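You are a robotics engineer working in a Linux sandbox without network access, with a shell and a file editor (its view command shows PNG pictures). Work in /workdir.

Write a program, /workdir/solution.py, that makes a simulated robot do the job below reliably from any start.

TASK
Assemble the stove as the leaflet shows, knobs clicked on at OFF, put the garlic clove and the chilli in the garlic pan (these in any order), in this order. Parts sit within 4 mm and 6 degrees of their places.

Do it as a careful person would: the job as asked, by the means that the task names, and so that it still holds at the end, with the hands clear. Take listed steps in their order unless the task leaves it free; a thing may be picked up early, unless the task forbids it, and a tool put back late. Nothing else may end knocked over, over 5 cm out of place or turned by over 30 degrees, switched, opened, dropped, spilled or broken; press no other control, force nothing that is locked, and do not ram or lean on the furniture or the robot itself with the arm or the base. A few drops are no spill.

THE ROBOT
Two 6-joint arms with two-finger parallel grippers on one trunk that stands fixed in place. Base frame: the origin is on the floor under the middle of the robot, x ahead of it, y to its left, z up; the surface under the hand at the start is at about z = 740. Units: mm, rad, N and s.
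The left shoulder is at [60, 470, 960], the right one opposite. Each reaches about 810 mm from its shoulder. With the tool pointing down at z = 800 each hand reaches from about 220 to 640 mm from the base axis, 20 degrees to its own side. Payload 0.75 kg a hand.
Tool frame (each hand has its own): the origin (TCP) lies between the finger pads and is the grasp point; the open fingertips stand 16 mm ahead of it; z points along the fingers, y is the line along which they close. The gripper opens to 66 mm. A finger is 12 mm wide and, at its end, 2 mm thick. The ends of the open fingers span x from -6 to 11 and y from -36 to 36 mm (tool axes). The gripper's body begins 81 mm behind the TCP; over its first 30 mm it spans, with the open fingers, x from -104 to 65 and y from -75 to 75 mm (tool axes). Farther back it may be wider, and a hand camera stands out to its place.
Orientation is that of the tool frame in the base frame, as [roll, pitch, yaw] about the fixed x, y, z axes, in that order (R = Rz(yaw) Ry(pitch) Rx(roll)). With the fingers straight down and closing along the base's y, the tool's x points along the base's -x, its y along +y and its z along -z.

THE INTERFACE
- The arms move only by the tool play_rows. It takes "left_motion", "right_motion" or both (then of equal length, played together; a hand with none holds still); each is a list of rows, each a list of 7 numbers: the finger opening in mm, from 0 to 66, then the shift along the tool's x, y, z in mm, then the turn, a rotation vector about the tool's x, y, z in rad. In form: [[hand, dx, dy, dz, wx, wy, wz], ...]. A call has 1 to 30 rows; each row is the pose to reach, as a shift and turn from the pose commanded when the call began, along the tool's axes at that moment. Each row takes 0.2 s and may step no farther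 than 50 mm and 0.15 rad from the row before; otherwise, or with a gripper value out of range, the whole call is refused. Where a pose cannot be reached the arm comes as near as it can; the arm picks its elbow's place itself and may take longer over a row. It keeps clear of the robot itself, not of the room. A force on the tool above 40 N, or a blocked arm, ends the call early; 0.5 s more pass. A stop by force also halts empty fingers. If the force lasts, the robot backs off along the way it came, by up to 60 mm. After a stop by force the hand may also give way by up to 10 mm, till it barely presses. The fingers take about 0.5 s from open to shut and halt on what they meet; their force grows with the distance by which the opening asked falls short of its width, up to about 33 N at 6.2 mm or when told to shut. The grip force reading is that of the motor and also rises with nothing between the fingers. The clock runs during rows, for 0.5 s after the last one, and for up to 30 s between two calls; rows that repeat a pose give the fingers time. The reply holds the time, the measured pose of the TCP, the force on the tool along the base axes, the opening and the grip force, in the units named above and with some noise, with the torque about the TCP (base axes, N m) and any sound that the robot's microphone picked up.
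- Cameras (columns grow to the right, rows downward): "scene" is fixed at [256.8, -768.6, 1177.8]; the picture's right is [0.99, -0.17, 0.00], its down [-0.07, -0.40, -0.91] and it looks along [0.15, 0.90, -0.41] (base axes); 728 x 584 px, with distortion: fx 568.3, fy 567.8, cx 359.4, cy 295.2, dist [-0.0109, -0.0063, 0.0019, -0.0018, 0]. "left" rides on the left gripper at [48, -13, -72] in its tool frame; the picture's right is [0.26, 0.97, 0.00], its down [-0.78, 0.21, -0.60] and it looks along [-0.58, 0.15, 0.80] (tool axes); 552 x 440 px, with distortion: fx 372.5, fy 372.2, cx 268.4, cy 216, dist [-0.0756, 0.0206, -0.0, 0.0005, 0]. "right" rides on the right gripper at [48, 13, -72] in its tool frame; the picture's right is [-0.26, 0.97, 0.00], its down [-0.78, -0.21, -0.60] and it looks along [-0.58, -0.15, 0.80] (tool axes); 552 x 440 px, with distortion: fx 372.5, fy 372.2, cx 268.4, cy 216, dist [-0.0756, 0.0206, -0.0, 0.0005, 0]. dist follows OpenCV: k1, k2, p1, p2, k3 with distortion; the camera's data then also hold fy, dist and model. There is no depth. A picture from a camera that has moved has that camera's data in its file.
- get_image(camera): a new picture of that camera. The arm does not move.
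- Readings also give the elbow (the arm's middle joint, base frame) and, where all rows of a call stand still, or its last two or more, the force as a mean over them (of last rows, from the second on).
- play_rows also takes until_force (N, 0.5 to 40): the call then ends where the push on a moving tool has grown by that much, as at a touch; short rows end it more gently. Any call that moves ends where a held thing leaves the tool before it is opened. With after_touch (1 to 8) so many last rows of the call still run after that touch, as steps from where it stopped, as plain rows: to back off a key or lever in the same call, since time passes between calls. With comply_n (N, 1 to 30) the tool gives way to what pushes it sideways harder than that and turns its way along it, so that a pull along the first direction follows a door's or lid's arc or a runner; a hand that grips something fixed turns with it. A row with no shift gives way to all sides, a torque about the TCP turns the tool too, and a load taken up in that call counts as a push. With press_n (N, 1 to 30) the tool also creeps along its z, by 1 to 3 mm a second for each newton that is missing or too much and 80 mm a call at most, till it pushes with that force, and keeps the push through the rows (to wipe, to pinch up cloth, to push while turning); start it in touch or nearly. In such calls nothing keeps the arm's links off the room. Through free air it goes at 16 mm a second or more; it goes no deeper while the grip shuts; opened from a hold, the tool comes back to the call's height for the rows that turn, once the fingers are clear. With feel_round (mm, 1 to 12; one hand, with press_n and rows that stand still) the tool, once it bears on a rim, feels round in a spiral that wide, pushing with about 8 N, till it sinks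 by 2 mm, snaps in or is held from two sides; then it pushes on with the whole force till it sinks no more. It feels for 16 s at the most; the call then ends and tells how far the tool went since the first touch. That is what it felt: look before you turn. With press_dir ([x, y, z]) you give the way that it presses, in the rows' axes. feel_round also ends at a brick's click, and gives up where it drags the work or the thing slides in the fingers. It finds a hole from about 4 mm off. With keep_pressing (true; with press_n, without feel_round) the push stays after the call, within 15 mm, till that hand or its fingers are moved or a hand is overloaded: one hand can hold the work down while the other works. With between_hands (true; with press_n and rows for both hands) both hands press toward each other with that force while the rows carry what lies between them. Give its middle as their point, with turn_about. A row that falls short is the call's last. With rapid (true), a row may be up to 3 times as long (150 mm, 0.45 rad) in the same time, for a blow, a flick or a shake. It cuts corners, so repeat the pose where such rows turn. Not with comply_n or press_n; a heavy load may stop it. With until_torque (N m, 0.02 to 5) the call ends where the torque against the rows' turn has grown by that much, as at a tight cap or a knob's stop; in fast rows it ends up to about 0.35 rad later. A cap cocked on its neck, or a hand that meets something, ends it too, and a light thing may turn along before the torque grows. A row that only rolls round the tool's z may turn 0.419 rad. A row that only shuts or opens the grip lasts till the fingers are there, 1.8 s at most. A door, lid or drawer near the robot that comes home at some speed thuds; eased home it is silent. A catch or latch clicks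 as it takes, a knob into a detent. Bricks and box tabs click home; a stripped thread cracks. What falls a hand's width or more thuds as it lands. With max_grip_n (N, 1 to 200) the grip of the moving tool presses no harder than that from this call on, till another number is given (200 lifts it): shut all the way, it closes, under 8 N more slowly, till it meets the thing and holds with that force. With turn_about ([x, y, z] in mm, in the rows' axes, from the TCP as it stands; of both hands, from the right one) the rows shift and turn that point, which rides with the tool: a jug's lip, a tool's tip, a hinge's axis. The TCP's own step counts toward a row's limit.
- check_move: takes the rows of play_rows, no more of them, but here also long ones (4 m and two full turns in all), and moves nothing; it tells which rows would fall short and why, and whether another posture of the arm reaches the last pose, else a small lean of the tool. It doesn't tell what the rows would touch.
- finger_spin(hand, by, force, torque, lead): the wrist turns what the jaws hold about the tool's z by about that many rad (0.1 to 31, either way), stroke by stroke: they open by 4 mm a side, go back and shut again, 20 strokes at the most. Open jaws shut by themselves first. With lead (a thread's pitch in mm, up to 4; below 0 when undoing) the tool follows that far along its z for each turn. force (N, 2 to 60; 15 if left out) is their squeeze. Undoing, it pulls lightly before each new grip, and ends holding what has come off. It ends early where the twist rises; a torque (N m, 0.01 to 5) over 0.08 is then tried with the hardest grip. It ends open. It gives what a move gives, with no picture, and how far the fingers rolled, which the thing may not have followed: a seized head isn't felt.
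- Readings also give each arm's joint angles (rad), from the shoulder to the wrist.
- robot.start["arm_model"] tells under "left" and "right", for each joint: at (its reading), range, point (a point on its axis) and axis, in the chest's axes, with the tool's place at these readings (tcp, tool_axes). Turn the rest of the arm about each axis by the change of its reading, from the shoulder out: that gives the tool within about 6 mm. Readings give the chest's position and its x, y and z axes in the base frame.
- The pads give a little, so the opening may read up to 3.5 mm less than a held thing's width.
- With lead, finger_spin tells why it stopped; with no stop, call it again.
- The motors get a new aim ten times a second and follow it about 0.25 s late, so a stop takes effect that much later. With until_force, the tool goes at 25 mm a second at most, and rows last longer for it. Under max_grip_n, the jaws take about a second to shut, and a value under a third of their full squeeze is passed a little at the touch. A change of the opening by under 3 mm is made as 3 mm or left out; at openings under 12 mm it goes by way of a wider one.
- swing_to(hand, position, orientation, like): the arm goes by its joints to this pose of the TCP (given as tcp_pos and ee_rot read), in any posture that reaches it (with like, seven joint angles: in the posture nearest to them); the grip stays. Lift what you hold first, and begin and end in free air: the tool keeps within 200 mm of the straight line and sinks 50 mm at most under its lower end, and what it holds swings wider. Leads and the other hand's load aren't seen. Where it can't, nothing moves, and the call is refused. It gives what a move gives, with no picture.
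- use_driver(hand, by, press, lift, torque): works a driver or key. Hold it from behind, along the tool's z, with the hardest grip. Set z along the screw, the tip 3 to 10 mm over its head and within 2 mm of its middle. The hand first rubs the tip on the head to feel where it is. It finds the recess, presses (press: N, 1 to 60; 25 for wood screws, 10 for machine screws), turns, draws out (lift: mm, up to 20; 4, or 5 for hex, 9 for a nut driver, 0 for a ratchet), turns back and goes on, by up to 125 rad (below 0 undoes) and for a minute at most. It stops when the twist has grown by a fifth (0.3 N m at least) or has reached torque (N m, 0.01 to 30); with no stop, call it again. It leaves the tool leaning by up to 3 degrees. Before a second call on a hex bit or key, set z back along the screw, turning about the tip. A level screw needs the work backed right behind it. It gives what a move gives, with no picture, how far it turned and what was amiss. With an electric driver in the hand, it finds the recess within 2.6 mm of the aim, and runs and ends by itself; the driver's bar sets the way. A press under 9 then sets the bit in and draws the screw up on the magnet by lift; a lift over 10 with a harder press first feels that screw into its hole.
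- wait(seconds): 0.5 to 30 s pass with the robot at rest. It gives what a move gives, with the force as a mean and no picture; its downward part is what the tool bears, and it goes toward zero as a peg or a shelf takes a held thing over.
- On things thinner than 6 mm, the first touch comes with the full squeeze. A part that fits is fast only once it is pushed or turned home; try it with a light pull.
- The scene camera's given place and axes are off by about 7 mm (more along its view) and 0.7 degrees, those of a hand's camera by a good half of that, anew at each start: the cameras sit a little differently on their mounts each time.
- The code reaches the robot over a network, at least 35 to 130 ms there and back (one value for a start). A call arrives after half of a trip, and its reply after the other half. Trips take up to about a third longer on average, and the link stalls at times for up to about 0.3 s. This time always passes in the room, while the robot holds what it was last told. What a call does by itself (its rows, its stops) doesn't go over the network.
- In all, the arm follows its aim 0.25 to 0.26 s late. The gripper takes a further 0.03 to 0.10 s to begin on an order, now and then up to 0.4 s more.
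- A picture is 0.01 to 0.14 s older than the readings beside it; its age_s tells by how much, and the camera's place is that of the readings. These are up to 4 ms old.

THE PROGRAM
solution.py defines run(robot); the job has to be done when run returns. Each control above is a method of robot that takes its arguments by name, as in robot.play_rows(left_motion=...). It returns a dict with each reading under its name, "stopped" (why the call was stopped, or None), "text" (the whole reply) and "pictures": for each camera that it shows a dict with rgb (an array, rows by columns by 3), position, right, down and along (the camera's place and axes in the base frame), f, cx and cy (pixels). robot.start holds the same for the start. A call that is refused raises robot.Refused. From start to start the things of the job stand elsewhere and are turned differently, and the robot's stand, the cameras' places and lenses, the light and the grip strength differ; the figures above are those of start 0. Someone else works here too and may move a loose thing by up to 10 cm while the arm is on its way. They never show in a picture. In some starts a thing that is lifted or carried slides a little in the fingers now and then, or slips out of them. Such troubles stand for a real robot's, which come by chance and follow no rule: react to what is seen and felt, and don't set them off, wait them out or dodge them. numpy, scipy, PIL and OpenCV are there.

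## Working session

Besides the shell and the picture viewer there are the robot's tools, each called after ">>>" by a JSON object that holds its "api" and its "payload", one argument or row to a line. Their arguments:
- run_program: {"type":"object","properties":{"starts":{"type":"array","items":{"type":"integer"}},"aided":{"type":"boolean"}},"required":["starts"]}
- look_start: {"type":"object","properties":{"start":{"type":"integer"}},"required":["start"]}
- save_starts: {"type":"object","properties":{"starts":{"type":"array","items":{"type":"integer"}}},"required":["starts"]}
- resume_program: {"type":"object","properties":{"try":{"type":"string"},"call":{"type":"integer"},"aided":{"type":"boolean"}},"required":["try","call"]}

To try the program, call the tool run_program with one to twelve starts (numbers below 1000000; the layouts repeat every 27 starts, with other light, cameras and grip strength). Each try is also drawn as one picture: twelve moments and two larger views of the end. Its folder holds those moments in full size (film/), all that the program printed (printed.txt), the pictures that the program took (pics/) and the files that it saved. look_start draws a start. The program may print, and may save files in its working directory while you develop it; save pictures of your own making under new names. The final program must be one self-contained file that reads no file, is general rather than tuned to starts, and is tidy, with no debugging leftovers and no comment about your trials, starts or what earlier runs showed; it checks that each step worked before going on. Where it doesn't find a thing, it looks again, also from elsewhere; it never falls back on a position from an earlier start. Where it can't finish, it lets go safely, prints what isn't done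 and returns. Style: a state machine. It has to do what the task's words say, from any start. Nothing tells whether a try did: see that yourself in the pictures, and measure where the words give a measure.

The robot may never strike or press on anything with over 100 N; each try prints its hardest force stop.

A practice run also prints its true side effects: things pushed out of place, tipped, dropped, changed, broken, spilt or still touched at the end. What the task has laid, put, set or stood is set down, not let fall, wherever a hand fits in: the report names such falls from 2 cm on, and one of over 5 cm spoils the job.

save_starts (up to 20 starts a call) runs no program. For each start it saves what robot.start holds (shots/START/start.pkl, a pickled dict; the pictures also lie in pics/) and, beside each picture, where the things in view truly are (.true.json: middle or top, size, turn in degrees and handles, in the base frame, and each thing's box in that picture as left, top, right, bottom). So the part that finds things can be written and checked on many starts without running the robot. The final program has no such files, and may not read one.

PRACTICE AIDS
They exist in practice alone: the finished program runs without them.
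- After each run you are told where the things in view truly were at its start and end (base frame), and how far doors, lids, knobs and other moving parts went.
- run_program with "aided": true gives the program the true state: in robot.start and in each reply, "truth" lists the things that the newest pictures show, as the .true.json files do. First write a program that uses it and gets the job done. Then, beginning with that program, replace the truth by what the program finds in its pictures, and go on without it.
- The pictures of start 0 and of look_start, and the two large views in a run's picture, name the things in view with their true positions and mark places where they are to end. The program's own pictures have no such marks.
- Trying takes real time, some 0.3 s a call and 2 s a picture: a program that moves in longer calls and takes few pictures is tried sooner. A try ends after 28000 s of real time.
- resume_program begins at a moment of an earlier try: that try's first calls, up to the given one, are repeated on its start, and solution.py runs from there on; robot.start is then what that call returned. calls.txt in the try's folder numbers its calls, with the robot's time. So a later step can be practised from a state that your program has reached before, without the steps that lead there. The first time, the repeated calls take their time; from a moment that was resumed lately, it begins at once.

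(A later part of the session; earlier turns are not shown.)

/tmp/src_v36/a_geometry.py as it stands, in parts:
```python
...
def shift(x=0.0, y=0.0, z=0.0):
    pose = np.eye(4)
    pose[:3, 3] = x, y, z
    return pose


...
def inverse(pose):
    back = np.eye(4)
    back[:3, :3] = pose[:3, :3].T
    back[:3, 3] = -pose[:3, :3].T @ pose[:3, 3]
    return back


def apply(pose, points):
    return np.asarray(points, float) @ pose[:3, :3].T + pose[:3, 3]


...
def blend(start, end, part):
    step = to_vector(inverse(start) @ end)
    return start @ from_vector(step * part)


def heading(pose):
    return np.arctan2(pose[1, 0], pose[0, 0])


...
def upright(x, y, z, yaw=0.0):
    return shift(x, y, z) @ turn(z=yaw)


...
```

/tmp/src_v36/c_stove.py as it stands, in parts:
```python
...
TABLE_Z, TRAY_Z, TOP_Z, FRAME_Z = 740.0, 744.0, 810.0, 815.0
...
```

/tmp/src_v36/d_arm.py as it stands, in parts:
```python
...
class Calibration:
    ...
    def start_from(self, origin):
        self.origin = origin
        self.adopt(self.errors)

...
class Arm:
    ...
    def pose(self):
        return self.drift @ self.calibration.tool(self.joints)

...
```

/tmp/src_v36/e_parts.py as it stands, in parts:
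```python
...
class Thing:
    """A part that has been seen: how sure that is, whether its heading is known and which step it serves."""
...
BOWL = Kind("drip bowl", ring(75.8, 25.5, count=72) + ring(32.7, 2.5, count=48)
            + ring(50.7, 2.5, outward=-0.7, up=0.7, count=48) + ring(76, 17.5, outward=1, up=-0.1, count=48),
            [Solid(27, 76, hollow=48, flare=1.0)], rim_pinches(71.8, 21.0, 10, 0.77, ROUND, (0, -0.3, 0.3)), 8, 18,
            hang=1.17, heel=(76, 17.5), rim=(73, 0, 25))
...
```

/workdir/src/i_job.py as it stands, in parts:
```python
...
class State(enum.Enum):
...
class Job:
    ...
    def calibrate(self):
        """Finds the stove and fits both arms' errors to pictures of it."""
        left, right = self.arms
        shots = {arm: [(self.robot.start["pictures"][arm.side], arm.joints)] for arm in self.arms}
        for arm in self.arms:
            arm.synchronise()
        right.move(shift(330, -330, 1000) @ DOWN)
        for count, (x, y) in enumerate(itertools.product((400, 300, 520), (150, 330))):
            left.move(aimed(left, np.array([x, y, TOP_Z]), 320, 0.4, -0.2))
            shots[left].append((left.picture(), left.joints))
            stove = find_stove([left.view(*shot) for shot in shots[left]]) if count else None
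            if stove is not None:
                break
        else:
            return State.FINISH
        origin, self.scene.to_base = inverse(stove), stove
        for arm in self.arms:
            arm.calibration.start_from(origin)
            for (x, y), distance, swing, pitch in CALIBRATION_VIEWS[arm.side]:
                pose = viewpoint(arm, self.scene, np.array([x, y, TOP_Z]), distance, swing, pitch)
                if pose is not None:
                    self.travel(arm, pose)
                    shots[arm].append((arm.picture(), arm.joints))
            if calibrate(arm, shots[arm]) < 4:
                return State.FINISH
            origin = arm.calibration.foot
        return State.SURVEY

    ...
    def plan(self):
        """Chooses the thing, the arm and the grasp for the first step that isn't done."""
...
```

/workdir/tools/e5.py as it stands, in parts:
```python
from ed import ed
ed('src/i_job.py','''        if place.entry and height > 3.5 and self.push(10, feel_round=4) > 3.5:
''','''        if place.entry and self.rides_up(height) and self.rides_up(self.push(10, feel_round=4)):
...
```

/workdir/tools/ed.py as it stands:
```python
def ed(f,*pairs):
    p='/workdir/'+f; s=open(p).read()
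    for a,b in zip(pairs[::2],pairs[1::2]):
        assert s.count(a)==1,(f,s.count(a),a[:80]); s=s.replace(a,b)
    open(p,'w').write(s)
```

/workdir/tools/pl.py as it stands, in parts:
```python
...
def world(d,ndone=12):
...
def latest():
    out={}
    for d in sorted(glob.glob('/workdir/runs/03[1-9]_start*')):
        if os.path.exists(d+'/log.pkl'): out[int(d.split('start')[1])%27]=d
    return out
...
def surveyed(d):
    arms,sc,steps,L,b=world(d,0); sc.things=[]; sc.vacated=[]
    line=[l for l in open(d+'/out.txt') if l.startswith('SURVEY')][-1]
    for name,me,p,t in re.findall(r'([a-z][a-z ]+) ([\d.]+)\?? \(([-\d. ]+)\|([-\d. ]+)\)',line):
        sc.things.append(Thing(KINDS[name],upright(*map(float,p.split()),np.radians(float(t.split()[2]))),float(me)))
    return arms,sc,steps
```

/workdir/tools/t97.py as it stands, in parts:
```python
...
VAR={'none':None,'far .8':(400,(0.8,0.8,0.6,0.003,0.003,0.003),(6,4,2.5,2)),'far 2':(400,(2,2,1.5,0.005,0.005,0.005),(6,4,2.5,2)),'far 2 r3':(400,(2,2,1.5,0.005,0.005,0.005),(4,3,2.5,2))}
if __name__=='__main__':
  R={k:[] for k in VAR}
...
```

```bash
cd /workdir; cat src/d_arm.py src/f_scene.py src/g_setup.py src/h_plan.py
```

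```text
# ---------------------------------------------------------------- one arm: its calibration, moves and camera

class Calibration:
    """Where an arm's tool and camera truly are for given joint readings, in the stove's frame."""

    SPREAD = np.r_[0.01, 0.03, 0.03, 0.06, 0.06, 0.06,            # offsets of the joints
                   1e-6, 0.001, 0.001, 0.005, 0.005, 1e-6,        # their give under load
                   30, 30, 4, 0.004, 0.004, 0.1,                  # the arm's foot
                   3.5, 2.5, 4, 0.005, 0.005, 0.005]              # the camera's mount
    GIVE = np.r_[0, 0.0003, 0, -0.005, -0.005, 0]
    JITTER = np.r_[0.3, 0.3, 0.3, 0.002, 0.002, 0.002]
    FINGER_JITTER = np.r_[0.7, 0.3, 0.3, 0.0007, 0.0007, 0.0007]

    def __init__(self, side):
        self.side, self.mirror = side, 1 if side == "right" else -1
        self.origin = np.eye(4)
        self.finger_match = None
        self.adopt(np.zeros(len(self.SPREAD)))

    def start_from(self, origin):
        self.origin = origin
        self.adopt(self.errors)

    def adopt(self, errors):
        self.errors = errors
        self.offsets, give, foot, mount = errors.reshape(4, 6)
        self.give = self.GIVE + give
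        pivot = shift(*shoulder(self.mirror))
        self.foot = self.origin @ pivot @ from_vector(foot) @ inverse(pivot)
        self.mount = MOUNTS[self.side] @ from_vector(mount)

    def tool(self, joints):
        return self.foot @ forward(self.mirror, joints + self.offsets + self.give * loads(joints))

    def joints(self, tool):
        true = backward(self.mirror, inverse(self.foot) @ tool)
        return true - self.offsets - self.give * loads(true - self.offsets)

    def solve(self, sightings):
        """Fits all errors to the fingers as seen and to (joints, match) pairs that locate the camera."""
        def weight(match, floor):
            spread = np.linalg.inv(match.information / 4 + 1e-6 * np.eye(6)) + np.diag(floor ** 2)
            return np.linalg.cholesky(np.linalg.inv(spread)).T

        weights = [weight(match, self.JITTER) for _, match in sightings]
        finger_weight = weight(self.finger_match, self.FINGER_JITTER)

        def misses(scaled):
            self.adopt(scaled * self.SPREAD)
            rows = [scaled, finger_weight @ to_vector(inverse(self.finger_match.pose) @ self.mount)]
            for (joints, match), weights_here in zip(sightings, weights):
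                miss = weights_here @ to_vector(inverse(match.pose) @ self.tool(joints) @ self.mount)
                rows.append(miss / (1 + miss @ miss / 25) ** 0.4)
            return np.concatenate(rows)

        self.adopt(least_squares(misses, self.errors / self.SPREAD, method="lm").x * self.SPREAD)


class Arm:
    """Moves the tool through true poses, allowing for the sag and the friction of the joints."""

    SAG = np.array([0, 2.3, 3.0, 0, 10, 0]) * 1e-3

    def __init__(self, robot, side):
        self.robot, self.side = robot, side
        self.calibration = Calibration(side)
        self.mirror = self.calibration.mirror
        self.drift = np.eye(4)
        self.extra_sag, self.empty_sag = np.zeros(6), np.zeros(6)
        self.friction = np.array([4, 11, 10, 3, 3, 4]) * 1e-3
        self.opening, self.heard = OPEN, ""
        self.read(robot.start)
        self.command, self.in_step = self.joints - self.sag(self.joints), False

    def read(self, reply):
        pose = shift(*reply[self.side + "_tcp_pos"])
        pose[:3, :3] = Rotation.from_euler("xyz", reply[self.side + "_ee_rot"]).as_matrix()
        self.joints = backward(self.mirror, pose)
        self.width = reply[self.side + "_gripper_width"]
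        self.heard += "".join(line for line in reply.get("text", "").splitlines() if "heard" in line)
        self.reply = reply

    @property
    def pose(self):
        return self.drift @ self.calibration.tool(self.joints)

    @property
    def shoulder(self):
        return apply(self.calibration.foot, shoulder(self.mirror))

    def joints_for(self, pose):
        return self.calibration.joints(inverse(self.drift) @ pose)

    def joints_near(self, pose, joints):
        """The posture within the limits that comes nearest to the pose on the way from these joint angles."""
        return np.clip(joints + wrap(self.joints_for(pose) - joints), JOINT_LOW - 0.03, JOINT_HIGH + 0.03)

    def reaches(self, pose):
        return within_limits(self.joints_for(pose))

    def sag(self, joints):
        return self.SAG * loads(joints) + self.extra_sag

    def play(self, commands, **options):
        """Plays joint commands as rows; tells whether all of them were played."""
        steps, last = [], self.command
        for command in commands:
            step = to_vector(inverse(forward(self.mirror, last)) @ forward(self.mirror, command))
            count = int(max(np.linalg.norm(step[:3]) / 42, np.linalg.norm(step[3:]) / 0.13)) + 1
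            steps += list(np.linspace(last, command, count + 1)[1:])
            last = command
        for first in range(0, len(steps), 30):
            chunk = steps[first:first + 30]
            origin = inverse(forward(self.mirror, self.command))
            rows = [[self.opening] + to_vector(origin @ forward(self.mirror, step)).tolist() for step in chunk]
            self.read(self.robot.play_rows(**{self.side + "_motion": rows}, **options))
            self.command = chunk[-1]
            cut_short = self.reply["stopped"] or "out of reach" in self.reply["text"]
            if cut_short or "press_n" in options:
                self.command, self.in_step = self.joints - self.sag(self.joints), False
                return not cut_short
        return True

    def synchronise(self):
        """Makes the commanded pose known again, by a swing to where the arm already is."""
        if not self.in_step:
            command = self.joints - self.sag(self.joints)
            pose = forward(self.mirror, command)
            try:
                self.read(self.robot.swing_to(hand=self.side, position=pose[:3, 3].tolist(),
                                              orientation=Rotation.from_matrix(pose[:3, :3]).as_euler("xyz").tolist()))
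            except self.robot.Refused:
                return
            self.command, self.in_step = command, not self.reply["stopped"]

    def follow(self, poses, free=True, **options):
        """One row for each pose; in free air the sag and friction that show at the end are learnt."""
        resting, ways, commands = self.joints, np.zeros(6), []
        for pose in poses:
            joints = self.joints_near(pose, resting)
            moving = np.abs(joints - resting) > 0.0015
            ways, resting = np.where(moving, np.sign(joints - resting), ways), np.where(moving, joints, resting)
            commands.append(resting - self.sag(resting) + ways * self.friction)
        done = self.play(commands + commands[-1:], **options)
        if done and free:
            miss = self.pose[:3, 3] - poses[-1][:3, 3]
            force = self.calibration.foot[:3, :3] @ self.reply[self.side + "_contact_force"]
            if np.linalg.norm(miss) > 6 and force @ unit(miss) > 9:
                return False
            surprise = np.clip(self.joints - resting, -0.02, 0.02) * np.abs(ways) * self.in_step
            self.extra_sag += 0.4 * surprise
            self.friction = np.clip(self.friction - 0.12 * surprise * ways, 0.001, 0.02)
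        return done

    def line(self, start, end, step=30.0):
        change = to_vector(inverse(start) @ end)
        count = int(max(np.linalg.norm(change[:3]) / step, np.linalg.norm(change[3:]) / (step * 0.004))) + 1
        return [blend(start, end, (k + 1) / count) for k in range(count)]

    def move(self, pose, step=30.0, free=True, **options):
        return self.follow(self.line(self.pose, pose, step), free, **options)

    def settle(self, pose, tolerance=0.8, point=(0, 0, TIPS_Z), tries=5):
        """Moves till this point of the tool lies within the tolerance of where the pose has it."""
        for _ in range(tries):
            if np.linalg.norm(apply(self.pose, point) - apply(pose, point)) < tolerance:
                break
            if not self.move(pose, 15.0):
                return False
        return True

    def grip(self, opening, force=200.0):
        """Opens or shuts the fingers with the arm at rest."""
        if self.opening > 0:
            self.empty_sag = self.extra_sag.copy()
        self.opening, self.extra_sag = float(opening), self.empty_sag.copy()
        return self.play([self.joints - self.sag(self.joints)] * 4, max_grip_n=force)

    def picture(self):
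        """A new picture, with the joint readings that belong to it."""
        picture = self.robot.get_image(camera=self.side)["pictures"][self.side]
        tool = given_pose(picture) @ inverse(self.given_mount)
        self.joints = backward(self.mirror, tool)
        return picture

    @property
    def given_mount(self):
        start = self.robot.start
        tool = shift(*start[self.side + "_tcp_pos"])
        tool[:3, :3] = Rotation.from_euler("xyz", start[self.side + "_ee_rot"]).as_matrix()
        return inverse(tool) @ given_pose(start["pictures"][self.side])

    def view(self, picture, joints):
        tool = self.drift @ self.calibration.tool(joints)
        return View(picture, tool @ self.calibration.mount).without(
            apply(tool, hull) for hull in finger_pair(FINGER_HULL, self.width))


def given_pose(picture):
    pose = shift(*picture["position"])
    axes = np.array([picture["right"], picture["down"], picture["along"]]).T
    pose[:3, :3] = Rotation.from_matrix(axes).as_matrix()
    return pose


# ---------------------------------------------------------------- what stands where, and ways round it

HAND_BODY = np.r_[box_points((-30, 0, 33), np.linspace(-78, 78, 9), (-76, -105)),
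                  box_points((47, 68), (-28, 0, 28), (-70, -97)),
                  box_points((-112, -85, -55), (-30, 0, 30), (-95, -140)),
                  box_points((-35, 35), (-35, 35), (-140, -180, -220))]
FINGER_BODY = np.array([(-2, 1, 14), (8, 1, 14), (3, 3, 14), (-8, 2, 0), (12, 2, 0), (3, 10, 0), (-15, 3, -20),
                        (16, 3, -20), (3, 19, -20), (-24, 4, -42), (28, 4, -42), (-20, 27, -42), (26, 27, -42)], float)


class Scene:
    """The things seen so far, in the stove's frame."""

    BODY = Solid(TOP_Z - 2, half=(HALF_DEPTH, HALF_WIDTH))
    SPINDLE = Solid(TOP_Z + 11, 3, at=(SPINDLE_X, SIDE_Y))
    PEDESTAL = Solid(868, half=(185, 900))
    LEAFLET_X, LEAFLET_LEAN = 400.0, 0.25

    def __init__(self):
        self.things, self.vacated = [], []
        self.to_base = np.eye(4)

    def add(self, new):
        """Takes a thing in unless a surer one holds its place."""
        rivals = [thing for thing in self.things if thing.clashes(new)]
        if all(thing.step is None and thing.rank() < new.rank() for thing in rivals):
            self.things = [thing for thing in self.things if thing not in rivals] + [new]

    def admits(self, new):
        """Whether the thing could be resting there, and isn't a known one of about its size."""
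        alike = (thing for thing in self.things if 0.6 < thing.kind.radius / new.kind.radius < 1.7)
        return (TABLE_Z - 8 < new.bottom() < self.floor(new.middle()) + 35
                and all(np.linalg.norm(thing.middle() - new.middle()) > 17 for thing in alike))

    def clearings(self, thing):
        """Level spots with room for the thing: the stove's panel, then those that parts were taken from."""
        spots = [PANEL] + sorted(self.vacated, key=lambda spot: np.linalg.norm(spot - thing.middle()))
        return [spot for spot in spots if self.distance(circle(thing.kind.radius, 14) + spot, thing).min() > 8]

    def floor(self, point):
        """The height of the table, the stove or the parts on it at this spot."""
        fitted = copy.copy(self)
        fitted.things = [thing for thing in self.things if thing.step and thing.step.done]
        column = np.array([(point[0], point[1], z) for z in np.arange(TABLE_Z, TABLE_Z + 160, 2.0)])
        return column[fitted.distance(column) <= 0, 2].max()

    def distance(self, points, but=None, closely=False):
        """How far each point is from the table, the stove and all known things but one."""
        folded = np.c_[points[:, 0], np.abs(points[:, 1]), points[:, 2]]
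        in_well = np.linalg.norm(folded[:, :2] - [BURNER_X, SIDE_Y], axis=1) < 64
        distances = [points[:, 2] - TABLE_Z - 1, self.BODY.distance(points) + 24 * in_well,
                     self.SPINDLE.distance(folded), self.PEDESTAL.distance(apply(self.to_base, points)),
                     self.LEAFLET_X + self.LEAFLET_LEAN * (points[:, 2] - TABLE_Z) - points[:, 0]]
        low, high = points.min(0) - 40, points.max(0) + 40
        for thing in self.things:
            middle, size = thing.pose[:3, 3], thing.kind.radius + thing.kind.height
            if thing is not but and np.all(middle + size > low) and np.all(middle - size < high):
                distances.append(thing.distance(points, closely))
        return np.min(distances, axis=0)

    def room(self, tools, points, but=None, closely=False):
        """The least room round these points of the tool frame at any of these poses."""
        return self.distance(np.concatenate([apply(tool, points) for tool in tools]), but, closely).min()


def fingers(opening):
    return np.concatenate(finger_pair(FINGER_BODY, opening))


def hand(opening):
    return np.r_[HAND_BODY, fingers(opening)]


def aimed(arm, target, distance, swing, pitch, row=-0.2):
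    """Tool pose that shows the target from that far off, at that height in the picture."""
    toward = np.asarray(target) - arm.shoulder
    tool = turn(z=np.arctan2(toward[1], toward[0]) + swing) @ turn(y=-pitch) @ DOWN
    return moved(tool, target - apply(tool @ arm.calibration.mount, distance * unit(np.array([0, row, 1]))))


def viewpoint(arm, scene, target, distance, swing=0.0, pitch=-0.35, exposed=False):
    """The free and reachable pose for a look at the target that comes nearest to this swing and pitch.

    The elbow stays bent, as a stretched arm's readings are less true. If the target is to be exposed, nothing known
    may stand in the line of sight.
    """
    choices = itertools.product((0, -0.4, 0.4, -0.8, 0.8), np.arange(-0.6, 0.95, 0.1), (1, 1.2, 1.45, 1.75, 0.85))
    for more, tilt, scale in sorted(choices, key=lambda c: abs(c[0]) + 1.5 * abs(c[1] - pitch) + 2 * abs(c[2] - 1)):
        pose = aimed(arm, target, distance * scale, swing + more, tilt)
        easy = arm.reaches(pose) and arm.joints_for(pose)[2] > BENT_ELBOW
        if easy and pose[2, 3] > TABLE_Z + 85 and scene.room([pose], hand(OPEN)) > 30:
            sight = np.linspace(target, (pose @ arm.calibration.mount)[:3, 3], 30)
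            room = scene.distance(sight, closely=True)
            if not exposed or room[4:].min() > min(room[0], 14) - 2:
                return pose
< truncated lines 303-363 >
...d, the stove is sought."""
    if trusted:
        match = view.locate(STOVE, (5, 5, 5, 0.02, 0.02, 0.02), (12, 6, 3, 2))
    else:
        stoves = [np.eye(4)] + view.search(STOVE[::2], (0, 0, 0), 70, headings((-0.08, 0, 0.08)), 6, 3, 0.1)
        match = max((locate_roughly(view, stove) for stove in stoves), key=evidence)
    return match if match.seen > 0.1 and match.found > 0.7 else None


def calibrate(arm, shots):
    """Fits the arm's calibration to (picture, joints) pairs; tells how many of them show the stove."""
    arm.calibration.finger_match = match_fingers([picture for picture, _ in shots], arm.side)
    for trusted in (False, True):
        matches = [(joints, sight_stove(arm.view(picture, joints), trusted)) for picture, joints in shots]
        sightings = [(joints, match) for joints, match in matches if match]
        arm.calibration.solve(sightings)
    return len(sightings)


CALIBRATION_VIEWS = {
    "left": [((35, -130), 260, 0.7, -0.2), ((-60, -130), 230, -0.5, -0.5), ((20, -130), 230, 0.0, 0.35),
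             ((0, 0), 300, -1.2, -0.1), ((35, 130), 250, 1.2, -0.3), ((35, 130), 250, -0.3, 0.4),
             ((-40, 130), 280, 0.0, -0.6), ((0, 100), 280, 2.0, -0.2), ((0, -100), 280, 2.6, 0.2),
             ((0, -100), 280, -2.6, -0.1)],
    "right": [((-40, -170), 330, 0.0, 0.1), ((-100, -190), 230, 0.5, 0.3), ((20, -170), 300, -0.6, 0.4),
              ((-90, -200), 220, -0.3, 0.6), ((0, -160), 350, 0.9, 0.2), ((-120, -220), 260, 0.0, -0.2),
              ((35, -150), 300, 0.2, 0.75), ((-50, -160), 280, 2.6, 0.2), ((-50, -160), 280, 2.0, -0.2),
              ((-50, -160), 280, -2.6, -0.1)]}


# ---------------------------------------------------------------- the leaflet's steps, and who carries what

class Place:
    """Where a part is set down. It engages from the height entry on; it is let go at the height gap, or in touch.

    The overlap is how far a finger then lies under it.
    """

    def __init__(self, pose, entry=0.0, gap=None, overlap=0.0, clicks=False, tolerance=2.8, angle=0.075):
        self.pose, self.entry, self.gap, self.overlap, self.clicks = pose, entry, gap, overlap, clicks
        self.tolerance, self.angle, self.exact = tolerance, angle, tolerance < 10

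    def equals(self, kind):
        """All poses of such a part that count as this one."""
        period = kind.period or ROUND[1]
        return [self.pose @ turn(z=yaw) for yaw in np.arange(0, 2 * np.pi - 0.01, period)]

    def seated(self, pose):
        """The pose of a thing that has come to rest here from about this one."""
        return upright(*pose[:2, 3], self.pose[2, 3], heading(pose))

    def misfit(self, thing):
        """How far the thing's foot, or the middle of its length, is off, as a share of what is allowed."""
        twist = wrap(heading(thing.pose) - heading(self.pose), thing.kind.period) if thing.kind.period else 0.0
        offsets = apply(thing.pose - self.pose, [(0, 0, 0), (thing.kind.focus[0], 0, 0)])
        return max(np.hypot(*offsets.T[:2]).max() / self.tolerance, np.hypot(twist, lean(thing.pose)) / self.angle,
                   abs(offsets[0, 2]) / (3.2 if self.exact else self.tolerance))


class Step:
    """One part to be brought to one of its places, if need be by way of a depot that both arms reach."""

    def __init__(self, name, kind, places, depots=()):
        self.name, self.kind, self.places, self.depots = name, kind, places, depots
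        self.thing, self.tries, self.nudges, self.picks = None, 0, 0, []
        self.done = self.confirmed = self.clicked = self.reviewed = False

    def covers(self, other):
        here, there = self.places[0].pose[:3, 3], other.places[0].pose[:3, 3]
        return np.hypot(*(here - there)[:2]) < 5 and self.kind.radius > other.kind.radius

    def misfit(self, thing):
        return min(place.misfit(thing) for place in self.places)


def loose(x, y, z, yaws=(0.0,), gap=None):
    return [Place(upright(x, y, z, yaw), gap=gap, tolerance=14.0, angle=np.inf) for yaw in yaws]


def leaflet():
    """The steps in their order."""
    def burner(side, z, yaw=0.0):
        return upright(BURNER_X, side * SIDE_Y, z, yaw)

    sides = {LARGE: "large", SMALL: "small"}
    panel = loose(*PANEL)
    steps = [Step(f"drip bowl in the {name} well", BOWL, [Place(burner(side, BOWL_Z), 26, 13.5, 12, tolerance=3.3)],
                  loose(-32, -197, FRAME_Z)) for side, name in sides.items()]
    steps += [Step(f"{kind.name} on its jet", kind, [Place(burner(side, HEAD_Z), TOP_Z - HEAD_Z, tolerance=6.0)], panel)
              for side, kind in ((LARGE, LARGE_HEAD), (SMALL, SMALL_HEAD))]
    steps += [Step(f"{kind.name} on its head", kind, [Place(burner(side, CAP_Z), 7, tolerance=4.0, angle=0.09)], panel)
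              for side, kind in ((LARGE, LARGE_CAP), (SMALL, SMALL_CAP))]
    steps += [Step(f"pan support over the {name} burner", SUPPORT, [Place(burner(side, TOP_Z), 6, tolerance=3.3)])
              for side, name in sides.items()]
    steps += [Step(f"knob on the {name} burner's spindle", KNOB,
                   [Place(upright(SPINDLE_X, side * SIDE_Y, TOP_Z + 1), 10, clicks=True, tolerance=4.0)],
                   loose(-102, -200, TOP_Z, ROUND)) for side, name in sides.items()]
    steps.append(Step("spoon in its rest", SPOON, [Place(upright(0, 0, TOP_Z + 1), 7)],
                      loose(-30, -178, GRATE_Z, [1.3])))
    steps.append(Step("pan on the small burner", PAN, [Place(burner(SMALL, GRATE_Z, np.radians(-125)), 30, 0.5)],
                      loose(BURNER_X, -SIDE_Y, GRATE_Z, ROUND)))
    steps += [Step(f"{kind.name} in the pan", kind,
                   [Place(burner(SMALL, GRATE_Z + 3, yaw) @ shift(0, aside), gap=4.0, tolerance=22.0, angle=np.inf)
                    for yaw in ROUND for aside in (-20, 20)], loose(-120, -185, TOP_Z, ROUND, gap=1.0))
              for kind in (GARLIC, CHILLI)]
    return steps


BACK, PUSH_GAPE = 45.0, 34.0
AWKWARD = 2.2
TWISTS = (0.0, 0.45, -0.45, 0.9, -0.9, 1.25, -1.25)


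class Move:
    """An arm, its grasp in the thing's frame, and the place and pose that it brings the thing to.

    Fingers that come at the thing askew turn it by the twist as they close.
    """

    def __init__(self, cost, arm, grasp, place, goal, twist=0.0):
        self.cost, self.arm, self.grasp, self.place, self.goal = cost, arm, grasp, place, goal
        self.twist, self.pick = twist, turn(z=twist) @ grasp
        self.pivot = apply(grasp, (0, 0, 5))
        self.across = unit(self.pivot * [-1, -1, 0])

    def droop(self, held):
        """By how much a thing that is held so has sunk on the side away from the pinch."""
        return np.arcsin((self.grasp @ held)[:3, 2] @ self.across)

    def drooping(self, held, droop):
        """The held pose after the thing has rocked on the pads to this droop."""
        return held @ rocked(self.pivot, self.across, droop - self.droop(held))


def effort(arm, scene, thing, pose, tool, twist=0.0):
    """How awkward this tool pose is, with the thing at that pose; infinite if the arm can't take it."""
    tools = [tool, tool @ shift(z=-BACK)]
    postures = np.array([arm.joints_for(each) for each in (tool, tools[-1], moved(tool, (0, 0, 60)))])
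    if not all(within_limits(joints) for joints in postures) or np.ptp(postures[:, 5]) > 2:
        return np.inf
    there = Thing(thing.kind, pose)
    body = min(scene.room(tools, HAND_BODY, thing), there.distance(apply(tool, HAND_BODY)).min())
    way_in = [tool @ shift(z=-back) for back in (0, 7, 14, 25, BACK)]
    graze = -scene.room(way_in, fingers(thing.kind.opening(twist)), thing, True)
    if body < 7 or graze > 5:
        return np.inf
    margin = np.minimum(postures - JOINT_LOW, JOINT_HIGH - postures).min()
    return (lean(tool @ DOWN) + 0.06 / (margin + 0.06) + 0.08 * np.abs(postures[0, [3, 5]]).sum() + 8 / body
            + (graze > 0) * (2 + graze))


def drawback(arm, kind, grasp):
    """What speaks against a grasp wherever it is used: a long lever, much droop or a poor view of the thing."""
    if kind.hang:
        return 3 * max(0, 0.5 - slope_of(grasp)) + 0.04 * max(0, 84 - (grasp @ arm.calibration.mount)[2, 3])
    return 0.01 * np.linalg.norm(grasp[:2, 3]) * (kind is SPOON)


def repetition(arm, tool, tried):
    """What speaks against a tool pose that is like those (arm, pose) pairs that have been tried before."""
    return 0.4 * sum(other is arm and np.abs(tool - pose)[:3, :3].max() < 0.25 for other, pose in tried)


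def best_move(arm, scene, thing, start, places, tried=(), twist=0.0):
    """The least awkward way for this arm to bring the thing from start to one of the places, or None."""
    start = start @ turn(z=twist)
    picks = sorted((effort(arm, scene, thing, start, start @ grasp, twist) + drawback(arm, thing.kind, grasp)
                    + repetition(arm, start @ grasp, tried), k) for k, grasp in enumerate(thing.kind.grasps))
    goals = [(place, goal) for place in places for goal in place.equals(thing.kind)
             if scene.room([goal], thing.kind.corners + [0, 0, 4], thing) > 0 or len(places) == 1]
    best = None
    for rank, (cost, k) in enumerate(picks):
        if cost == np.inf or best and (cost > best.cost - 0.2 or rank * len(goals) > 250):
            break
        grasp = thing.kind.grasps[k]
        posture, slant = arm.joints_for(start @ grasp), max(0, lean(grasp @ DOWN) - 0.2) * (not thing.kind.hang)
        for place, goal in goals:
            last = moved(goal, (0, 0, place.gap or 0))
            total = (cost + effort(arm, scene, thing, last, last @ grasp)
                     + 0.12 * np.abs(arm.joints_for(goal @ grasp) - posture)[3:].sum() + 3 * slant * place.exact)
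            if total < (best.cost if best else np.inf):
                best = Move(total, arm, grasp, place, goal, twist)
    return best


def righting(arm, scene, thing, spots, tried):
    """The move by which this arm best turns a toppled thing toward upright and sets it on a spot, or None."""
    kind, options, best = thing.kind, [], None
    for tilt in np.arange(-np.pi, np.pi, 0.1):
        picks = []
        for way in ROUND:
            tool = thing.pose @ upright(0, 0, kind.waist, way) @ pinch((0, 0, 0), 8, tilt)
            short = max(0, thing.bottom() + 0.5 - apply(tool, fingers(kind.gape))[:, 2].min()) / max(-tool[2, 2], 1e-3)
            if short < 8 and tool[2, 2] < -0.55:
                tool = tool @ shift(z=-short)
                picks.append((effort(arm, scene, thing, thing.pose, tool) + repetition(arm, tool, tried)
                              + 2 * slope_of(tool) + 0.05 * short, inverse(thing.pose) @ tool))
        if not picks:
            continue
        cost, grasp = min(picks, key=lambda pick: pick[0])
        for slant in np.arange(-1.4, 1.45, 0.1):
            pose = turn(y=slant) @ DOWN @ inverse(grasp)
            pose[:3, 3] -= np.r_[apply(pose, (0, 0, kind.waist))[:2], apply(pose, kind.corners)[:, 2].min()]
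            options.append((cost + 2.5 * lean(pose) + 3 * (lean(pose) > kind.tipping), abs(slant), grasp, pose))
    for cost, slant, grasp, pose in sorted(options, key=lambda option: option[0] + option[1]):
        if cost + slant + 0.3 >= (best.cost if best else np.inf):
            break
        for spot, yaw in itertools.product(spots, ROUND[::2]):
            goal = upright(*spot, yaw) @ pose
            may_roll_off = spot[2] == TOP_Z and lean(pose) > kind.tipping
            total = cost + effort(arm, scene, thing, goal, goal @ grasp) + may_roll_off
            if total < (best.cost if best else np.inf):
                best = Move(total, arm, grasp, Place(goal, tolerance=np.inf), goal)
    return best


def pan_push(arm, scene, pan, goal):
    """The first and last tool pose and the direction of a push toward the goal, on rim or handle; or None."""
    twist = wrap(heading(pan.pose) - heading(goal))
    offset = apply(inverse(goal), pan.pose[:3, 3])[:2]
    bearing = np.arctan2(offset[1], offset[0])
    touches = [(apply(turn(z=way), PAN.rim), way) for way in bearing + np.array([0, -0.4, 0.4]) if abs(wrap(way)) > 0.3]
    if abs(twist) * PAN.focus[0] > np.hypot(*offset):
        touches = [(HANDLE_SIDE * [1, np.sign(twist), 1], np.sign(twist) * np.pi / 2)] if abs(twist) < 0.4 else []
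    for spot, way in touches:
        outward, pushes = turn(z=way)[:3, 0], []
        for grasp in pinches(spot - outward * PUSH_GAPE / 2, spot[2] - 4, (way - np.pi / 2, way + np.pi / 2), TILTS):
            start = moved(goal @ grasp, apply(pan.pose, spot + 4 * outward) - apply(goal, spot))
            pushes.append((effort(arm, scene, pan, pan.pose, start), start, goal @ grasp))
        cost, start, end = min(pushes, key=lambda push: push[0])
        if cost < np.inf:
            return start, end, -goal[:3, :3] @ outward
    return None


def bowl_press(arm, scene, bowl, goal):
    """The same for a press with shut fingers on that side of a drip bowl's rim which rides up on the well's edge."""
    half = (bowl.pose - goal)[:3, 3] * [0.5, 0.5, 0]
    bearing, back = np.arctan2(half[1], half[0]), half + (7 + 2.8 * np.linalg.norm(half)) * UP
    spot = apply(upright(*goal[:3, 3], bearing), BOWL.rim) + half
    cost, end = min(((effort(arm, scene, bowl, bowl.pose, moved(tool, back)), tool)
                     for tool in pinches(spot, spot[2], bearing + ROUND[::4], TILTS)), key=lambda press: press[0])
    return (moved(end, back), end, -UP) if cost < np.inf else None


def cheapest(moves):
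    return min(filter(None, moves), key=lambda move: move.cost, default=None)


def plan(arms, scene, step, thing):
    """The next move for the step, or None: straight to its place, to a depot or clearing from which the left arm
    goes on, or, for a light thing that is hemmed in, to any clearing."""
    def move_to(places):
        return cheapest(best_move(arm, scene, thing, thing.pose, places, step.picks, twist) for arm in arms)

    def by_way_of(depot):
        move = move_to([depot])
        onward = move and best_move(arms[0], scene, thing, depot.pose, step.places)
        if onward:
            move.cost = max(move.cost, onward.cost) + 0.8
        return onward and move

    kind, spots = thing.kind, scene.clearings(thing)
    if kind.waist:
        return cheapest(righting(arm, scene, thing, spots[:4], step.picks) for arm in arms)
    yaws = ROUND[::2] if kind.period else [0.0]
    clearings = [place for spot in spots for place in loose(*spot, yaws, 1.0 if kind.light else None)
                 if place.misfit(thing) > 1 and kind.radius < 35]
    for twist in TWISTS if kind.light else TWISTS[:1]:
        best = move_to(step.places)
        for depots, bound in ((step.depots, AWKWARD), (clearings, 1.5 * AWKWARD)):
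            if not best or best.cost > bound:
                best = cheapest([best] + [by_way_of(depot) for depot in depots if not best or depot.misfit(thing) > 1])
        best = best or kind.light and move_to(clearings)
        if best:
            return best
    return None
```

```bash
cd /workdir; cat tools/pl.py tools/t112.py tools/t113.py; cat dev/caps.py; cat build.sh; cat dev/log.py
```

```text
"""offline planning scenes from logged calibrations"""
from rl import *
import os
def cal_of(d):
    f=d+'/cal.pkl'
    if not os.path.exists(f):
        log=pickle.load(open(d+'/log.pkl','rb')); c=[e for e in log if e['t']=='cal']
        pickle.dump(c[0] if c else None,open(f,'wb'))
    return pickle.load(open(f,'rb'))
NAMES={'garlic clove':GARLIC,'chilli':CHILLI}
def world(d,ndone=12):
    from lay import truth
    st=int(d.split('start')[1]); c=cal_of(d)
    if not c: return None
    arms=[Arm(Fake(st),s) for s in ('left','right')]
    for a in arms: a.calibration.origin=c[a.side][0]; a.calibration.adopt(c[a.side][1])
    sc=Scene(); sc.to_base=inverse(arms[0].calibration.foot); steps=leaflet()
    for s in steps[:ndone]:
        s.thing=Thing(s.kind,s.places[0].pose.copy()); s.thing.step=s; s.done=True; sc.things.append(s.thing)
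    t0=truth(st%27); b=t0['table stove body'][0]; S=upright(b[0],b[1],0,np.radians(b[3]+90))
    loose_={}
    for k,l in t0.items():
        for p in l:
            q=apply(inverse(S),p[:3]); yaw=np.radians(p[3])-heading(S)
            if k in NAMES: loose_[k]=Thing(NAMES[k],upright(q[0],q[1],TRAY_Z,yaw)); sc.things.append(loose_[k])
            elif any(w in k for w in ('bowl','head','cap','knob')): sc.vacated.append(np.array([q[0],q[1],TRAY_Z]))
    return arms,sc,steps,loose_,b
def latest():
    out={}
    for d in sorted(glob.glob('/workdir/runs/03[1-9]_start*')):
        if os.path.exists(d+'/log.pkl'): out[int(d.split('start')[1])%27]=d
    return out
import re
KINDS={k.name:k for k in TRAY_KINDS+(SUPPORT,PAN)}
def surveyed(d):
    arms,sc,steps,L,b=world(d,0); sc.things=[]; sc.vacated=[]
    line=[l for l in open(d+'/out.txt') if l.startswith('SURVEY')][-1]
    for name,me,p,t in re.findall(r'([a-z][a-z ]+) ([\d.]+)\?? \(([-\d. ]+)\|([-\d. ]+)\)',line):
        sc.things.append(Thing(KINDS[name],upright(*map(float,p.split()),np.radians(float(t.split()[2]))),float(me)))
    return arms,sc,steps
from pl import *
d='/workdir/runs/036_start185'
arms,sc,steps,L,b=world(d,1)
for k,p in ((LARGE_HEAD,(-126,-315.7)),(SMALL_CAP,(-135,-395.3)),(KNOB,(-151.4,-534)),(KNOB,(-144.3,-469.1)),(LARGE_CAP,(-44,-488.4)),(SMALL_HEAD,(190,-517.7))): sc.things.append(Thing(k,upright(*p,744,0)))
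sc.things.append(Thing(SPOON,upright(92.8,-569.5,751.3,-0.1))); sc.things.append(Thing(PAN,upright(255.7,-179.8,738.8,np.radians(85))))
for pos in ((-7.4,-380.8),(-7.5,-373.3)):
    th=Thing(BOWL,upright(*pos,743.3,0)); sc.things.append(th); step=steps[1]
    for a in arms:
        picks=[effort(a,sc,th,th.pose,th.pose@g) for g in BOWL.grasps]
        print(pos,a.side,'picks',np.isfinite(picks).sum(),round(min(picks),1),[ (m and round(m.cost,1)) for m in (best_move(a,sc,th,th.pose,pl) for pl in (step.places,step.depots))])
    print('onward',(lambda m:m and m.cost)(best_move(arms[0],sc,th,step.depots[0].pose,step.places)))
    a=arms[1]
    for k,g in enumerate(BOWL.grasps):
        e=effort(a,sc,th,th.pose,th.pose@g)
        if np.isfinite(e): print('  ',k//6*15,(0,-.3,.3)[k%6//2],k%2,round(e,1),end=';')
    print(); sc.things.remove(th)
th=Thing(BOWL,step.depots[0].pose)
for a in arms: print(a.side,'at depot',[(k//6*15,(0,-.3,.3)[k%6//2],k%2,round(float(e),1)) for k,g in enumerate(BOWL.grasps) for e in [effort(a,sc,th,th.pose,th.pose@g)] if np.isfinite(e)][:30])
from pl import *
d='/workdir/runs/036_start185'
arms,sc,steps=surveyed(d)
for th in [t for t in sc.things if t.kind is BOWL]:
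    m=plan(arms,sc,steps[0],th); print(th.pose[:3,3],m and (m.arm.side,m.cost))
th=[t for t in sc.things if t.kind is BOWL][0]
for a in arms: print(a.side,[(k//6*15,(0,-.3,.3)[k%6//2],k%2,round(float(e),1)) for k,g in enumerate(BOWL.grasps) for e in [effort(a,sc,th,th.pose,th.pose@g)] if np.isfinite(e)])
log=pickle.load(open(d+'/log.pkl','rb'))
print([e['foot'] for e in log if e['t']=='view'][0], [(e['n'],e['side'],inverse(e['foot'])[:3,3].round(),round(np.degrees(heading(inverse(e['foot']))),1)) for e in log if e['t']=='view'][:16])
def _missing(self):
    kinds = [step.kind for step in leaflet()]
    known = [thing.kind for thing in self.scene.things if thing.headed]
    return [kind for kind in dict.fromkeys(kinds) if known.count(kind) < kinds.count(kind) and kind is not PAN and kind is not SUPPORT]
Job.missing = _missing
def tweak(job): job.steps = [job.steps[k] for k in (2, 3, 4, 5)]
RNG = np.random.default_rng(int(time.time() * 1000)); CYC = {}
_set_down = Job.set_down
def set_down(self):
    if "cap" in self.step.name and self.move.place.exact:
        a = RNG.uniform(0, 6.28); d = RNG.uniform(1.2, 3.2) * (self.setbacks == 0)
        self.move.goal = moved(self.move.place.pose @ turn(z=heading(self.move.goal)), (d * np.cos(a), d * np.sin(a), 0)); note("OFFSET %.1f along tool" % d, self.arm.pose[:3, :3].T[:2] @ [np.cos(a), np.sin(a), 0])
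    return _set_down(self)
Job.set_down = set_down
_check = Job.check
def check(self):
    r = _check(self); s = self.step
    if "cap" in s.name and s.done:
        CYC[s] = CYC.get(s, 0) + 1
        if CYC[s] < (6 if "large" in s.name else 4): s.done = False; s.tries = 0; s.picks = []
    return r
Job.check = check
wrapm("rides_up", lambda s, n, r, h: note("   #%d RIDES" % ROBOT.n, r, "h %.1f lean %.1f" % (h, np.degrees(lean(s.load().pose))), true_of(s.step.thing)))
#!/bin/bash
cd /workdir; cat src/*.py > solution.py
if [ -n "$1" ]; then cat dev/log.py >> solution.py; for f in "$@"; do cat dev/$f.py >> solution.py; done; fi
python3 -c "
import os,tempfile; src=open('solution.py').read(); os.chdir(tempfile.mkdtemp()); exec(compile(src,'solution.py','exec'))" && wc -l solution.py


# ================= development harness
import pickle, time, traceback
np.set_printoptions(precision=1, suppress=True, linewidth=200)
LOG = []; OUT = open("out.txt", "w")
def note(*a): print(*a, file=OUT, flush=True)
class Proxy:
    def __init__(s, robot): s.r = robot; s.start = robot.start; s.Refused = robot.Refused; s.n = 0; s.truth = robot.start.get("truth"); s.clock = 0
    def __getattr__(s, name):
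        def call(**kw):
            s.n += 1
            o = getattr(s.r, name)(**kw); s.truth = o.get("truth") or s.truth; s.clock = o.get("clock", s.clock)
            LOG.append(dict(t="call", n=s.n, name=name, kw=kw, o={k: v for k, v in o.items() if k != "pictures"}))
            for p in o.get("pictures", {}).values(): p["n"] = s.n
            if o.get("stopped") or "press_n" in kw or "sound" in o.get("text", "") or "out of reach" in o.get("text", ""):
                note("  #%d" % s.n, name, "STOP" if o.get("stopped") else "", [l[:230] for l in o["text"].split("\n") if "out of" in l or not l.startswith(("left", "right", "chest", "clock", "truth", "stops so"))])
            return o
        return call
_view = Arm.view
def _logged_view(self, picture, joints):
    v = _view(self, picture, joints); v.n = picture.get("n", 0)
    LOG.append(dict(t="view", n=v.n, side=self.side, pose=v.pose, mount=self.calibration.mount, width=self.width, joints=joints, foot=self.calibration.foot))
    return v
Arm.view = _logged_view
def dev(main, robot):
    global ROBOT
    ROBOT = Proxy(robot); t0 = time.process_time()
    try: main(ROBOT)
    except Exception: note(traceback.format_exc()); print("CRASH", traceback.format_exc()[-300:])
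    finally: note("cpu", round(time.process_time() - t0)); pickle.dump(LOG, open("log.pkl", "wb"))
```

```bash
cd /workdir/tools; cat > t114.py <<'EOF'
from pl import *
d='/workdir/runs/036_start185'
arms,sc,steps=surveyed(d)
for name,tb in (('foot',inverse(arms[0].calibration.foot)),('rfoot',inverse(arms[1].calibration.foot)),('rough',shift(410,329,0))):
    sc.to_base=tb; print(name,tb[:3,3].round(),round(np.degrees(heading(tb)),1))
    for th in [t for t in sc.things if t.kind is BOWL]:
        m=plan(arms,sc,steps[0],th); print('  ',th.pose[:3,3].round(),m and (m.arm.side,round(m.cost,1)))
EOF
OMP_NUM_THREADS=1 python t114.py; grep -n "PLAN\|SURVEY\|SEEK" ../runs/036_start185/out.txt | cut -c1-260 | head -20
```

```text
foot [444. 354.   3.] 5.9
   [  -8. -373.  743.] ('left', np.float64(3.7))
   [ 163. -393.  742.] ('right', np.float64(7.0))
rfoot [443. 339.  -0.] 4.1
   [  -8. -373.  743.] ('left', np.float64(3.7))
   [ 163. -393.  742.] ('right', np.float64(7.1))
rough [410. 329.   0.] 0.0
   [  -8. -373.  743.] None
   [ 163. -393.  742.] ('right', np.float64(7.6))
3:SURVEY [] large burner head 0.91 (-126.0 -315.7 744.2|-0.1 -0.1 -0); small burner cap 0.96 (-135.0 -395.3 744.5|-0.1 0.0 0); garlic clove 1.00 (26.3 -498.2 744.1|-0.1 0.1 -29); drip bowl 0.99 (-7.5 -373.3 742.8|0.0 -0.3 0); stove knob 1.00 (-151.4 -534.0 743
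4:#67 PLAN -> State.REVIEW drip bowl in the large well
5:#68 REVIEW PLAN None
6:#67 t=218 PLAN drip bowl in the large well try 1 right cost 7.6 tilt 44 from (163.2 -392.9 741.9|0.1 -0.2 0) to (-32.0 -197.0 815.0|0.0 0.0 45) 
15:#94 t=270 PLAN drip bowl in the large well try 2 left cost 2.6 tilt 44 from (-32.1 -194.5 815.0|0.0 0.0 45) to (35.0 130.0 792.2|0.0 0.0 75) 
28:#123 PLAN -> State.REVIEW drip bowl in the small well
29:#124 REVIEW PLAN None
30:#123 PLAN -> State.SEEK drip bowl in the small well
32:#124 SEEK PLAN (-7.4 -380.9 743.3|-0.2 -0.1 -0)
33:#132 PLAN -> State.SEEK drip bowl in the small well
35:#133 SEEK PLAN (-7.3 -380.9 743.4|0.0 -0.1 0)
36:#140 PLAN -> State.SEEK drip bowl in the small well
38:#141 SEEK PLAN (-7.4 -380.7 743.1|-0.2 -0.2 -0)
39:#148 PLAN -> State.SEEK drip bowl in the small well
41:#149 SEEK PLAN (-7.5 -380.9 743.3|-0.3 -0.1 -0)
42:#156 PLAN -> State.SEEK drip bowl in the small well
44:#157 SEEK PLAN (-7.3 -380.8 743.4|0.1 -0.1 0)
45:#164 PLAN -> State.SEEK drip bowl in the small well
47:#165 SEEK PLAN (-7.4 -380.7 743.1|-0.3 -0.1 -0)
48:#172 PLAN -> State.SEEK drip bowl in the small well
```

```bash
cd /workdir/tools; cat > t115.py <<'EOF'
from pl import *
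R=[]
for lay,d in sorted(latest().items()):
    w=world(d,0)
    if not w: continue
    arms,sc,steps,L,b=w
    S=upright(b[0],b[1],0,np.radians(b[3]+90))
    P=np.array([(185,y,868) for y in (-300,0,300)],float)
    q=apply(inverse(S),P)
    l,r=[a.calibration.foot for a in arms]
    row=[apply(inverse(f),q)[:,0]-185 for f in (arms[0].calibration.origin,l,r,blend(l,r,.5))]
    R.append(row); print(lay,[x.round().tolist() for x in row])
print(np.abs(np.array(R)).max((0,2)), np.sqrt((np.array(R)**2).mean((0,2))))
EOF
OMP_NUM_THREADS=1 python t115.py
```

```text
0 [[8.0, 13.0, 19.0], [-12.0, -10.0, -8.0], [6.0, 4.0, 3.0], [-3.0, -3.0, -3.0]]
1 [[20.0, -1.0, -22.0], [17.0, 10.0, 3.0], [5.0, 7.0, 8.0], [11.0, 8.0, 5.0]]
2 [[25.0, 25.0, 25.0], [-23.0, -13.0, -4.0], [-0.0, 4.0, 8.0], [-12.0, -5.0, 2.0]]
3 [[-17.0, -8.0, 1.0], [10.0, 11.0, 13.0], [4.0, 5.0, 5.0], [7.0, 8.0, 9.0]]
4 [[9.0, 3.0, -2.0], [0.0, 2.0, 4.0], [0.0, 1.0, 1.0], [0.0, 1.0, 2.0]]
5 [[-25.0, -10.0, 6.0], [-3.0, -2.0, -2.0], [5.0, 13.0, 20.0], [1.0, 5.0, 9.0]]
6 [[-38.0, -33.0, -28.0], [15.0, 11.0, 7.0], [-5.0, -5.0, -4.0], [5.0, 3.0, 2.0]]
7 [[-67.0, -33.0, 0.0], [21.0, 19.0, 17.0], [-1.0, -6.0, -11.0], [10.0, 6.0, 3.0]]
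8 [[-22.0, -12.0, -1.0], [3.0, 1.0, -2.0], [-2.0, -1.0, 1.0], [0.0, -0.0, -0.0]]
9 [[-60.0, -39.0, -18.0], [34.0, 27.0, 20.0], [6.0, 4.0, 2.0], [20.0, 15.0, 11.0]]
10 [[-38.0, -14.0, 11.0], [0.0, -1.0, -3.0], [-1.0, -9.0, -17.0], [-0.0, -5.0, -10.0]]
11 [[9.0, 4.0, -2.0], [6.0, 0.0, -6.0], [6.0, 7.0, 7.0], [6.0, 3.0, 1.0]]
12 [[-41.0, -16.0, 9.0], [2.0, -2.0, -6.0], [16.0, 15.0, 13.0], [9.0, 6.0, 4.0]]
13 [[32.0, 18.0, 3.0], [-10.0, -8.0, -6.0], [-3.0, -4.0, -6.0], [-6.0, -6.0, -6.0]]
14 [[23.0, 17.0, 12.0], [-8.0, -6.0, -5.0], [8.0, 10.0, 11.0], [0.0, 2.0, 3.0]]
15 [[-2.0, -8.0, -13.0], [14.0, 7.0, -0.0], [3.0, -4.0, -10.0], [9.0, 2.0, -5.0]]
16 [[-15.0, -9.0, -4.0], [9.0, 8.0, 7.0], [-17.0, -20.0, -23.0], [-4.0, -6.0, -8.0]]
17 [[-20.0, -15.0, -10.0], [5.0, 2.0, -0.0], [-7.0, -7.0, -7.0], [-1.0, -2.0, -4.0]]
18 [[3.0, 4.0, 6.0], [-7.0, -7.0, -7.0], [7.0, 1.0, -4.0], [-0.0, -3.0, -5.0]]
19 [[65.0, 40.0, 16.0], [-11.0, -9.0, -6.0], [-6.0, -9.0, -12.0], [-9.0, -9.0, -9.0]]
20 [[16.0, 11.0, 5.0], [-13.0, -7.0, -1.0], [-13.0, -14.0, -15.0], [-13.0, -11.0, -8.0]]
21 [[8.0, -3.0, -13.0], [3.0, 2.0, 0.0], [1.0, 10.0, 19.0], [2.0, 6.0, 10.0]]
22 [[-29.0, -14.0, 2.0], [12.0, 7.0, 3.0], [3.0, 2.0, 2.0], [7.0, 5.0, 2.0]]
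23 [[-71.0, -50.0, -29.0], [28.0, 18.0, 8.0], [10.0, 9.0, 8.0], [19.0, 14.0, 8.0]]
24 [[26.0, 21.0, 15.0], [-22.0, -16.0, -10.0], [-0.0, 4.0, 8.0], [-11.0, -6.0, -1.0]]
25 [[-29.0, -34.0, -39.0], [40.0, 28.0, 15.0], [1.0, -5.0, -10.0], [21.0, 12.0, 2.0]]
26 [[-1.0, 4.0, 9.0], [-17.0, -10.0, -3.0], [-0.0, 3.0, 6.0], [-8.0, -3.0, 1.0]]
[71.28 40.38 23.46 20.57] [24.39 12.34  8.73  7.56]
```

```bash
cd /workdir/tools; cat > e_a1.py <<'EOF'
from ed import ed
ed('src/i_job.py','''        origin, self.scene.to_base = inverse(stove), stove
        for arm in self.arms:
            arm.calibration.start_from(origin)
''','''        self.scene.to_base = stove
        for arm in self.arms:
            arm.calibration.start_from(inverse(self.scene.to_base))
''','''            origin = arm.calibration.foot
        return State.SURVEY''','''            self.scene.to_base = inverse(arm.calibration.foot)
        return State.SURVEY''')
EOF
python e_a1.py; cd ..; ./build.sh trace caps; cd tools; cat > t116.py <<'EOF'
"""whole job planned offline on the surveyed scenes, with the pedestal shifted"""
from pl import *
import sys
def whole(d,dx):
    arms,sc,steps=surveyed(d)
    sc.to_base=shift(dx,0,0)@inverse(arms[1].calibration.foot); out=[]
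    for step in steps:
        wanted=sum(o.kind is step.kind and not o.done for o in steps)
        free=[t for t in sc.things if t.kind is step.kind and t.step is None]
        choice=sorted(free,key=Thing.rank)[-wanted:]; s=''
        for hop in range(3):
            moves={t:plan(arms,sc,step,t) for t in choice}
            if not moves: s+='?'; break
            th=min(choice,key=lambda t:moves[t].cost if moves[t] else np.inf); th.step=step; m=moves[th]; choice=[th]
            if not m: s+='NONE'; break
            if abs(th.pose[2,3]-TRAY_Z)<3: sc.vacated.append(th.pose[:3,3])
            th.pose=m.goal.copy(); s+='%s%.1f'%(m.arm.side[0],m.cost)
            if m.place in step.places: break
        if moves: th.pose=step.places[0].pose.copy() if not m else th.pose
        step.done=True; out.append(s)
    return out
if __name__=='__main__':
    L=latest()
    for lay in sorted(L)[int(sys.argv[2])::2]:
        try: print(lay,' '.join(whole(L[lay],float(sys.argv[1]))),flush=True)
        except Exception as e: print(lay,'ERR',repr(e))
EOF
(OMP_NUM_THREADS=1 timeout 560 python t116.py 0 0 > /tmp/p0.txt &); OMP_NUM_THREADS=1 timeout 560 python t116.py 0 1 > /tmp/p1.txt; sleep 5; cat /tmp/p0.txt /tmp/p1.txt | sort -n
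```

```text
2141 solution.py
0 r3.5l2.6 r3.4 l0.8 r2.8l0.5 r2.7l0.4 l1.9 l0.6 l0.7 r2.5l0.7 r2.5l0.8 r2.9l1.0 l2.2 r2.7l1.5 r2.8l1.5
1 r4.6l2.5 r3.7 r1.4l0.5 r1.9 r1.4l0.6 r2.1 l0.6 l0.7 r1.6l0.8 r1.0 r1.9l1.1 l2.2 r1.9l1.1 r2.1
2 r3.6l2.4 r3.2 l1.3 r2.0l0.5 r1.5l0.6 r1.8l0.6 l0.6 l0.6 r1.9l1.1 r2.0l0.8 r1.9l1.0 l1.8 r1.9l1.1 r2.0l1.1
3 r3.7l2.4 r3.4 l1.3 r1.8l0.5 r1.6l0.5 r1.8l0.6 l0.5 l0.7 r1.8l1.0 r2.2l0.8 r2.0l1.0 l2.2 r2.0l1.1 r2.1l1.1
4 r3.6l2.4 r3.5 l0.8 r2.6l0.6 r2.7l0.4 l2.0 l0.6 l0.7 r2.5l0.7 r2.6l0.8 r3.0l1.0 l3.4 r2.8l2.0 r2.8l2.0
5 r3.6l2.4 r3.6 l0.7 r2.8l0.5 r2.7l0.4 l1.9 l0.6 l0.7 r2.6l0.7 r2.6l0.7 r3.2l1.0 l2.5 r2.8l2.0 r2.8l2.0
6 r3.7l2.4 r3.6 l1.5 r1.9l0.5 r1.6l0.6 r1.9l0.6 l0.6 l0.7 r1.9l1.1 r2.1l0.8 r2.0l1.0 l1.9 r2.0l1.1 r2.0l1.1
8 r3.6l2.5 r3.4 l0.7 r2.7l0.5 r2.3l0.5 l1.9 l0.6 l0.7 r2.0l0.9 r2.3l0.8 r2.8l1.0 l2.1 r2.6l1.5 r2.6l1.5
10 r3.8l2.5 r3.7 l0.9 r2.6l0.5 r3.1l0.5 l1.2 l0.6 l0.7 r3.1l0.8 r3.3l0.8 r3.6l0.9 l2.2 r2.2l1.4 r2.4l1.6
12 r3.6l2.5 r3.2 l1.2 r2.2l0.5 r1.5l0.6 r1.6l0.6 l0.6 l0.7 r1.8l1.0 r1.8l0.8 r1.8l1.0 l1.8 r1.9l1.1 r2.0l1.1
14 r3.6l2.4 r3.4 l0.9 r2.6l0.5 r2.3l0.5 r2.3l0.5 l0.6 l0.7 r2.0l0.9 r2.2l0.8 r2.5l1.0 l2.1 r2.7l1.5 r2.8l1.5
```

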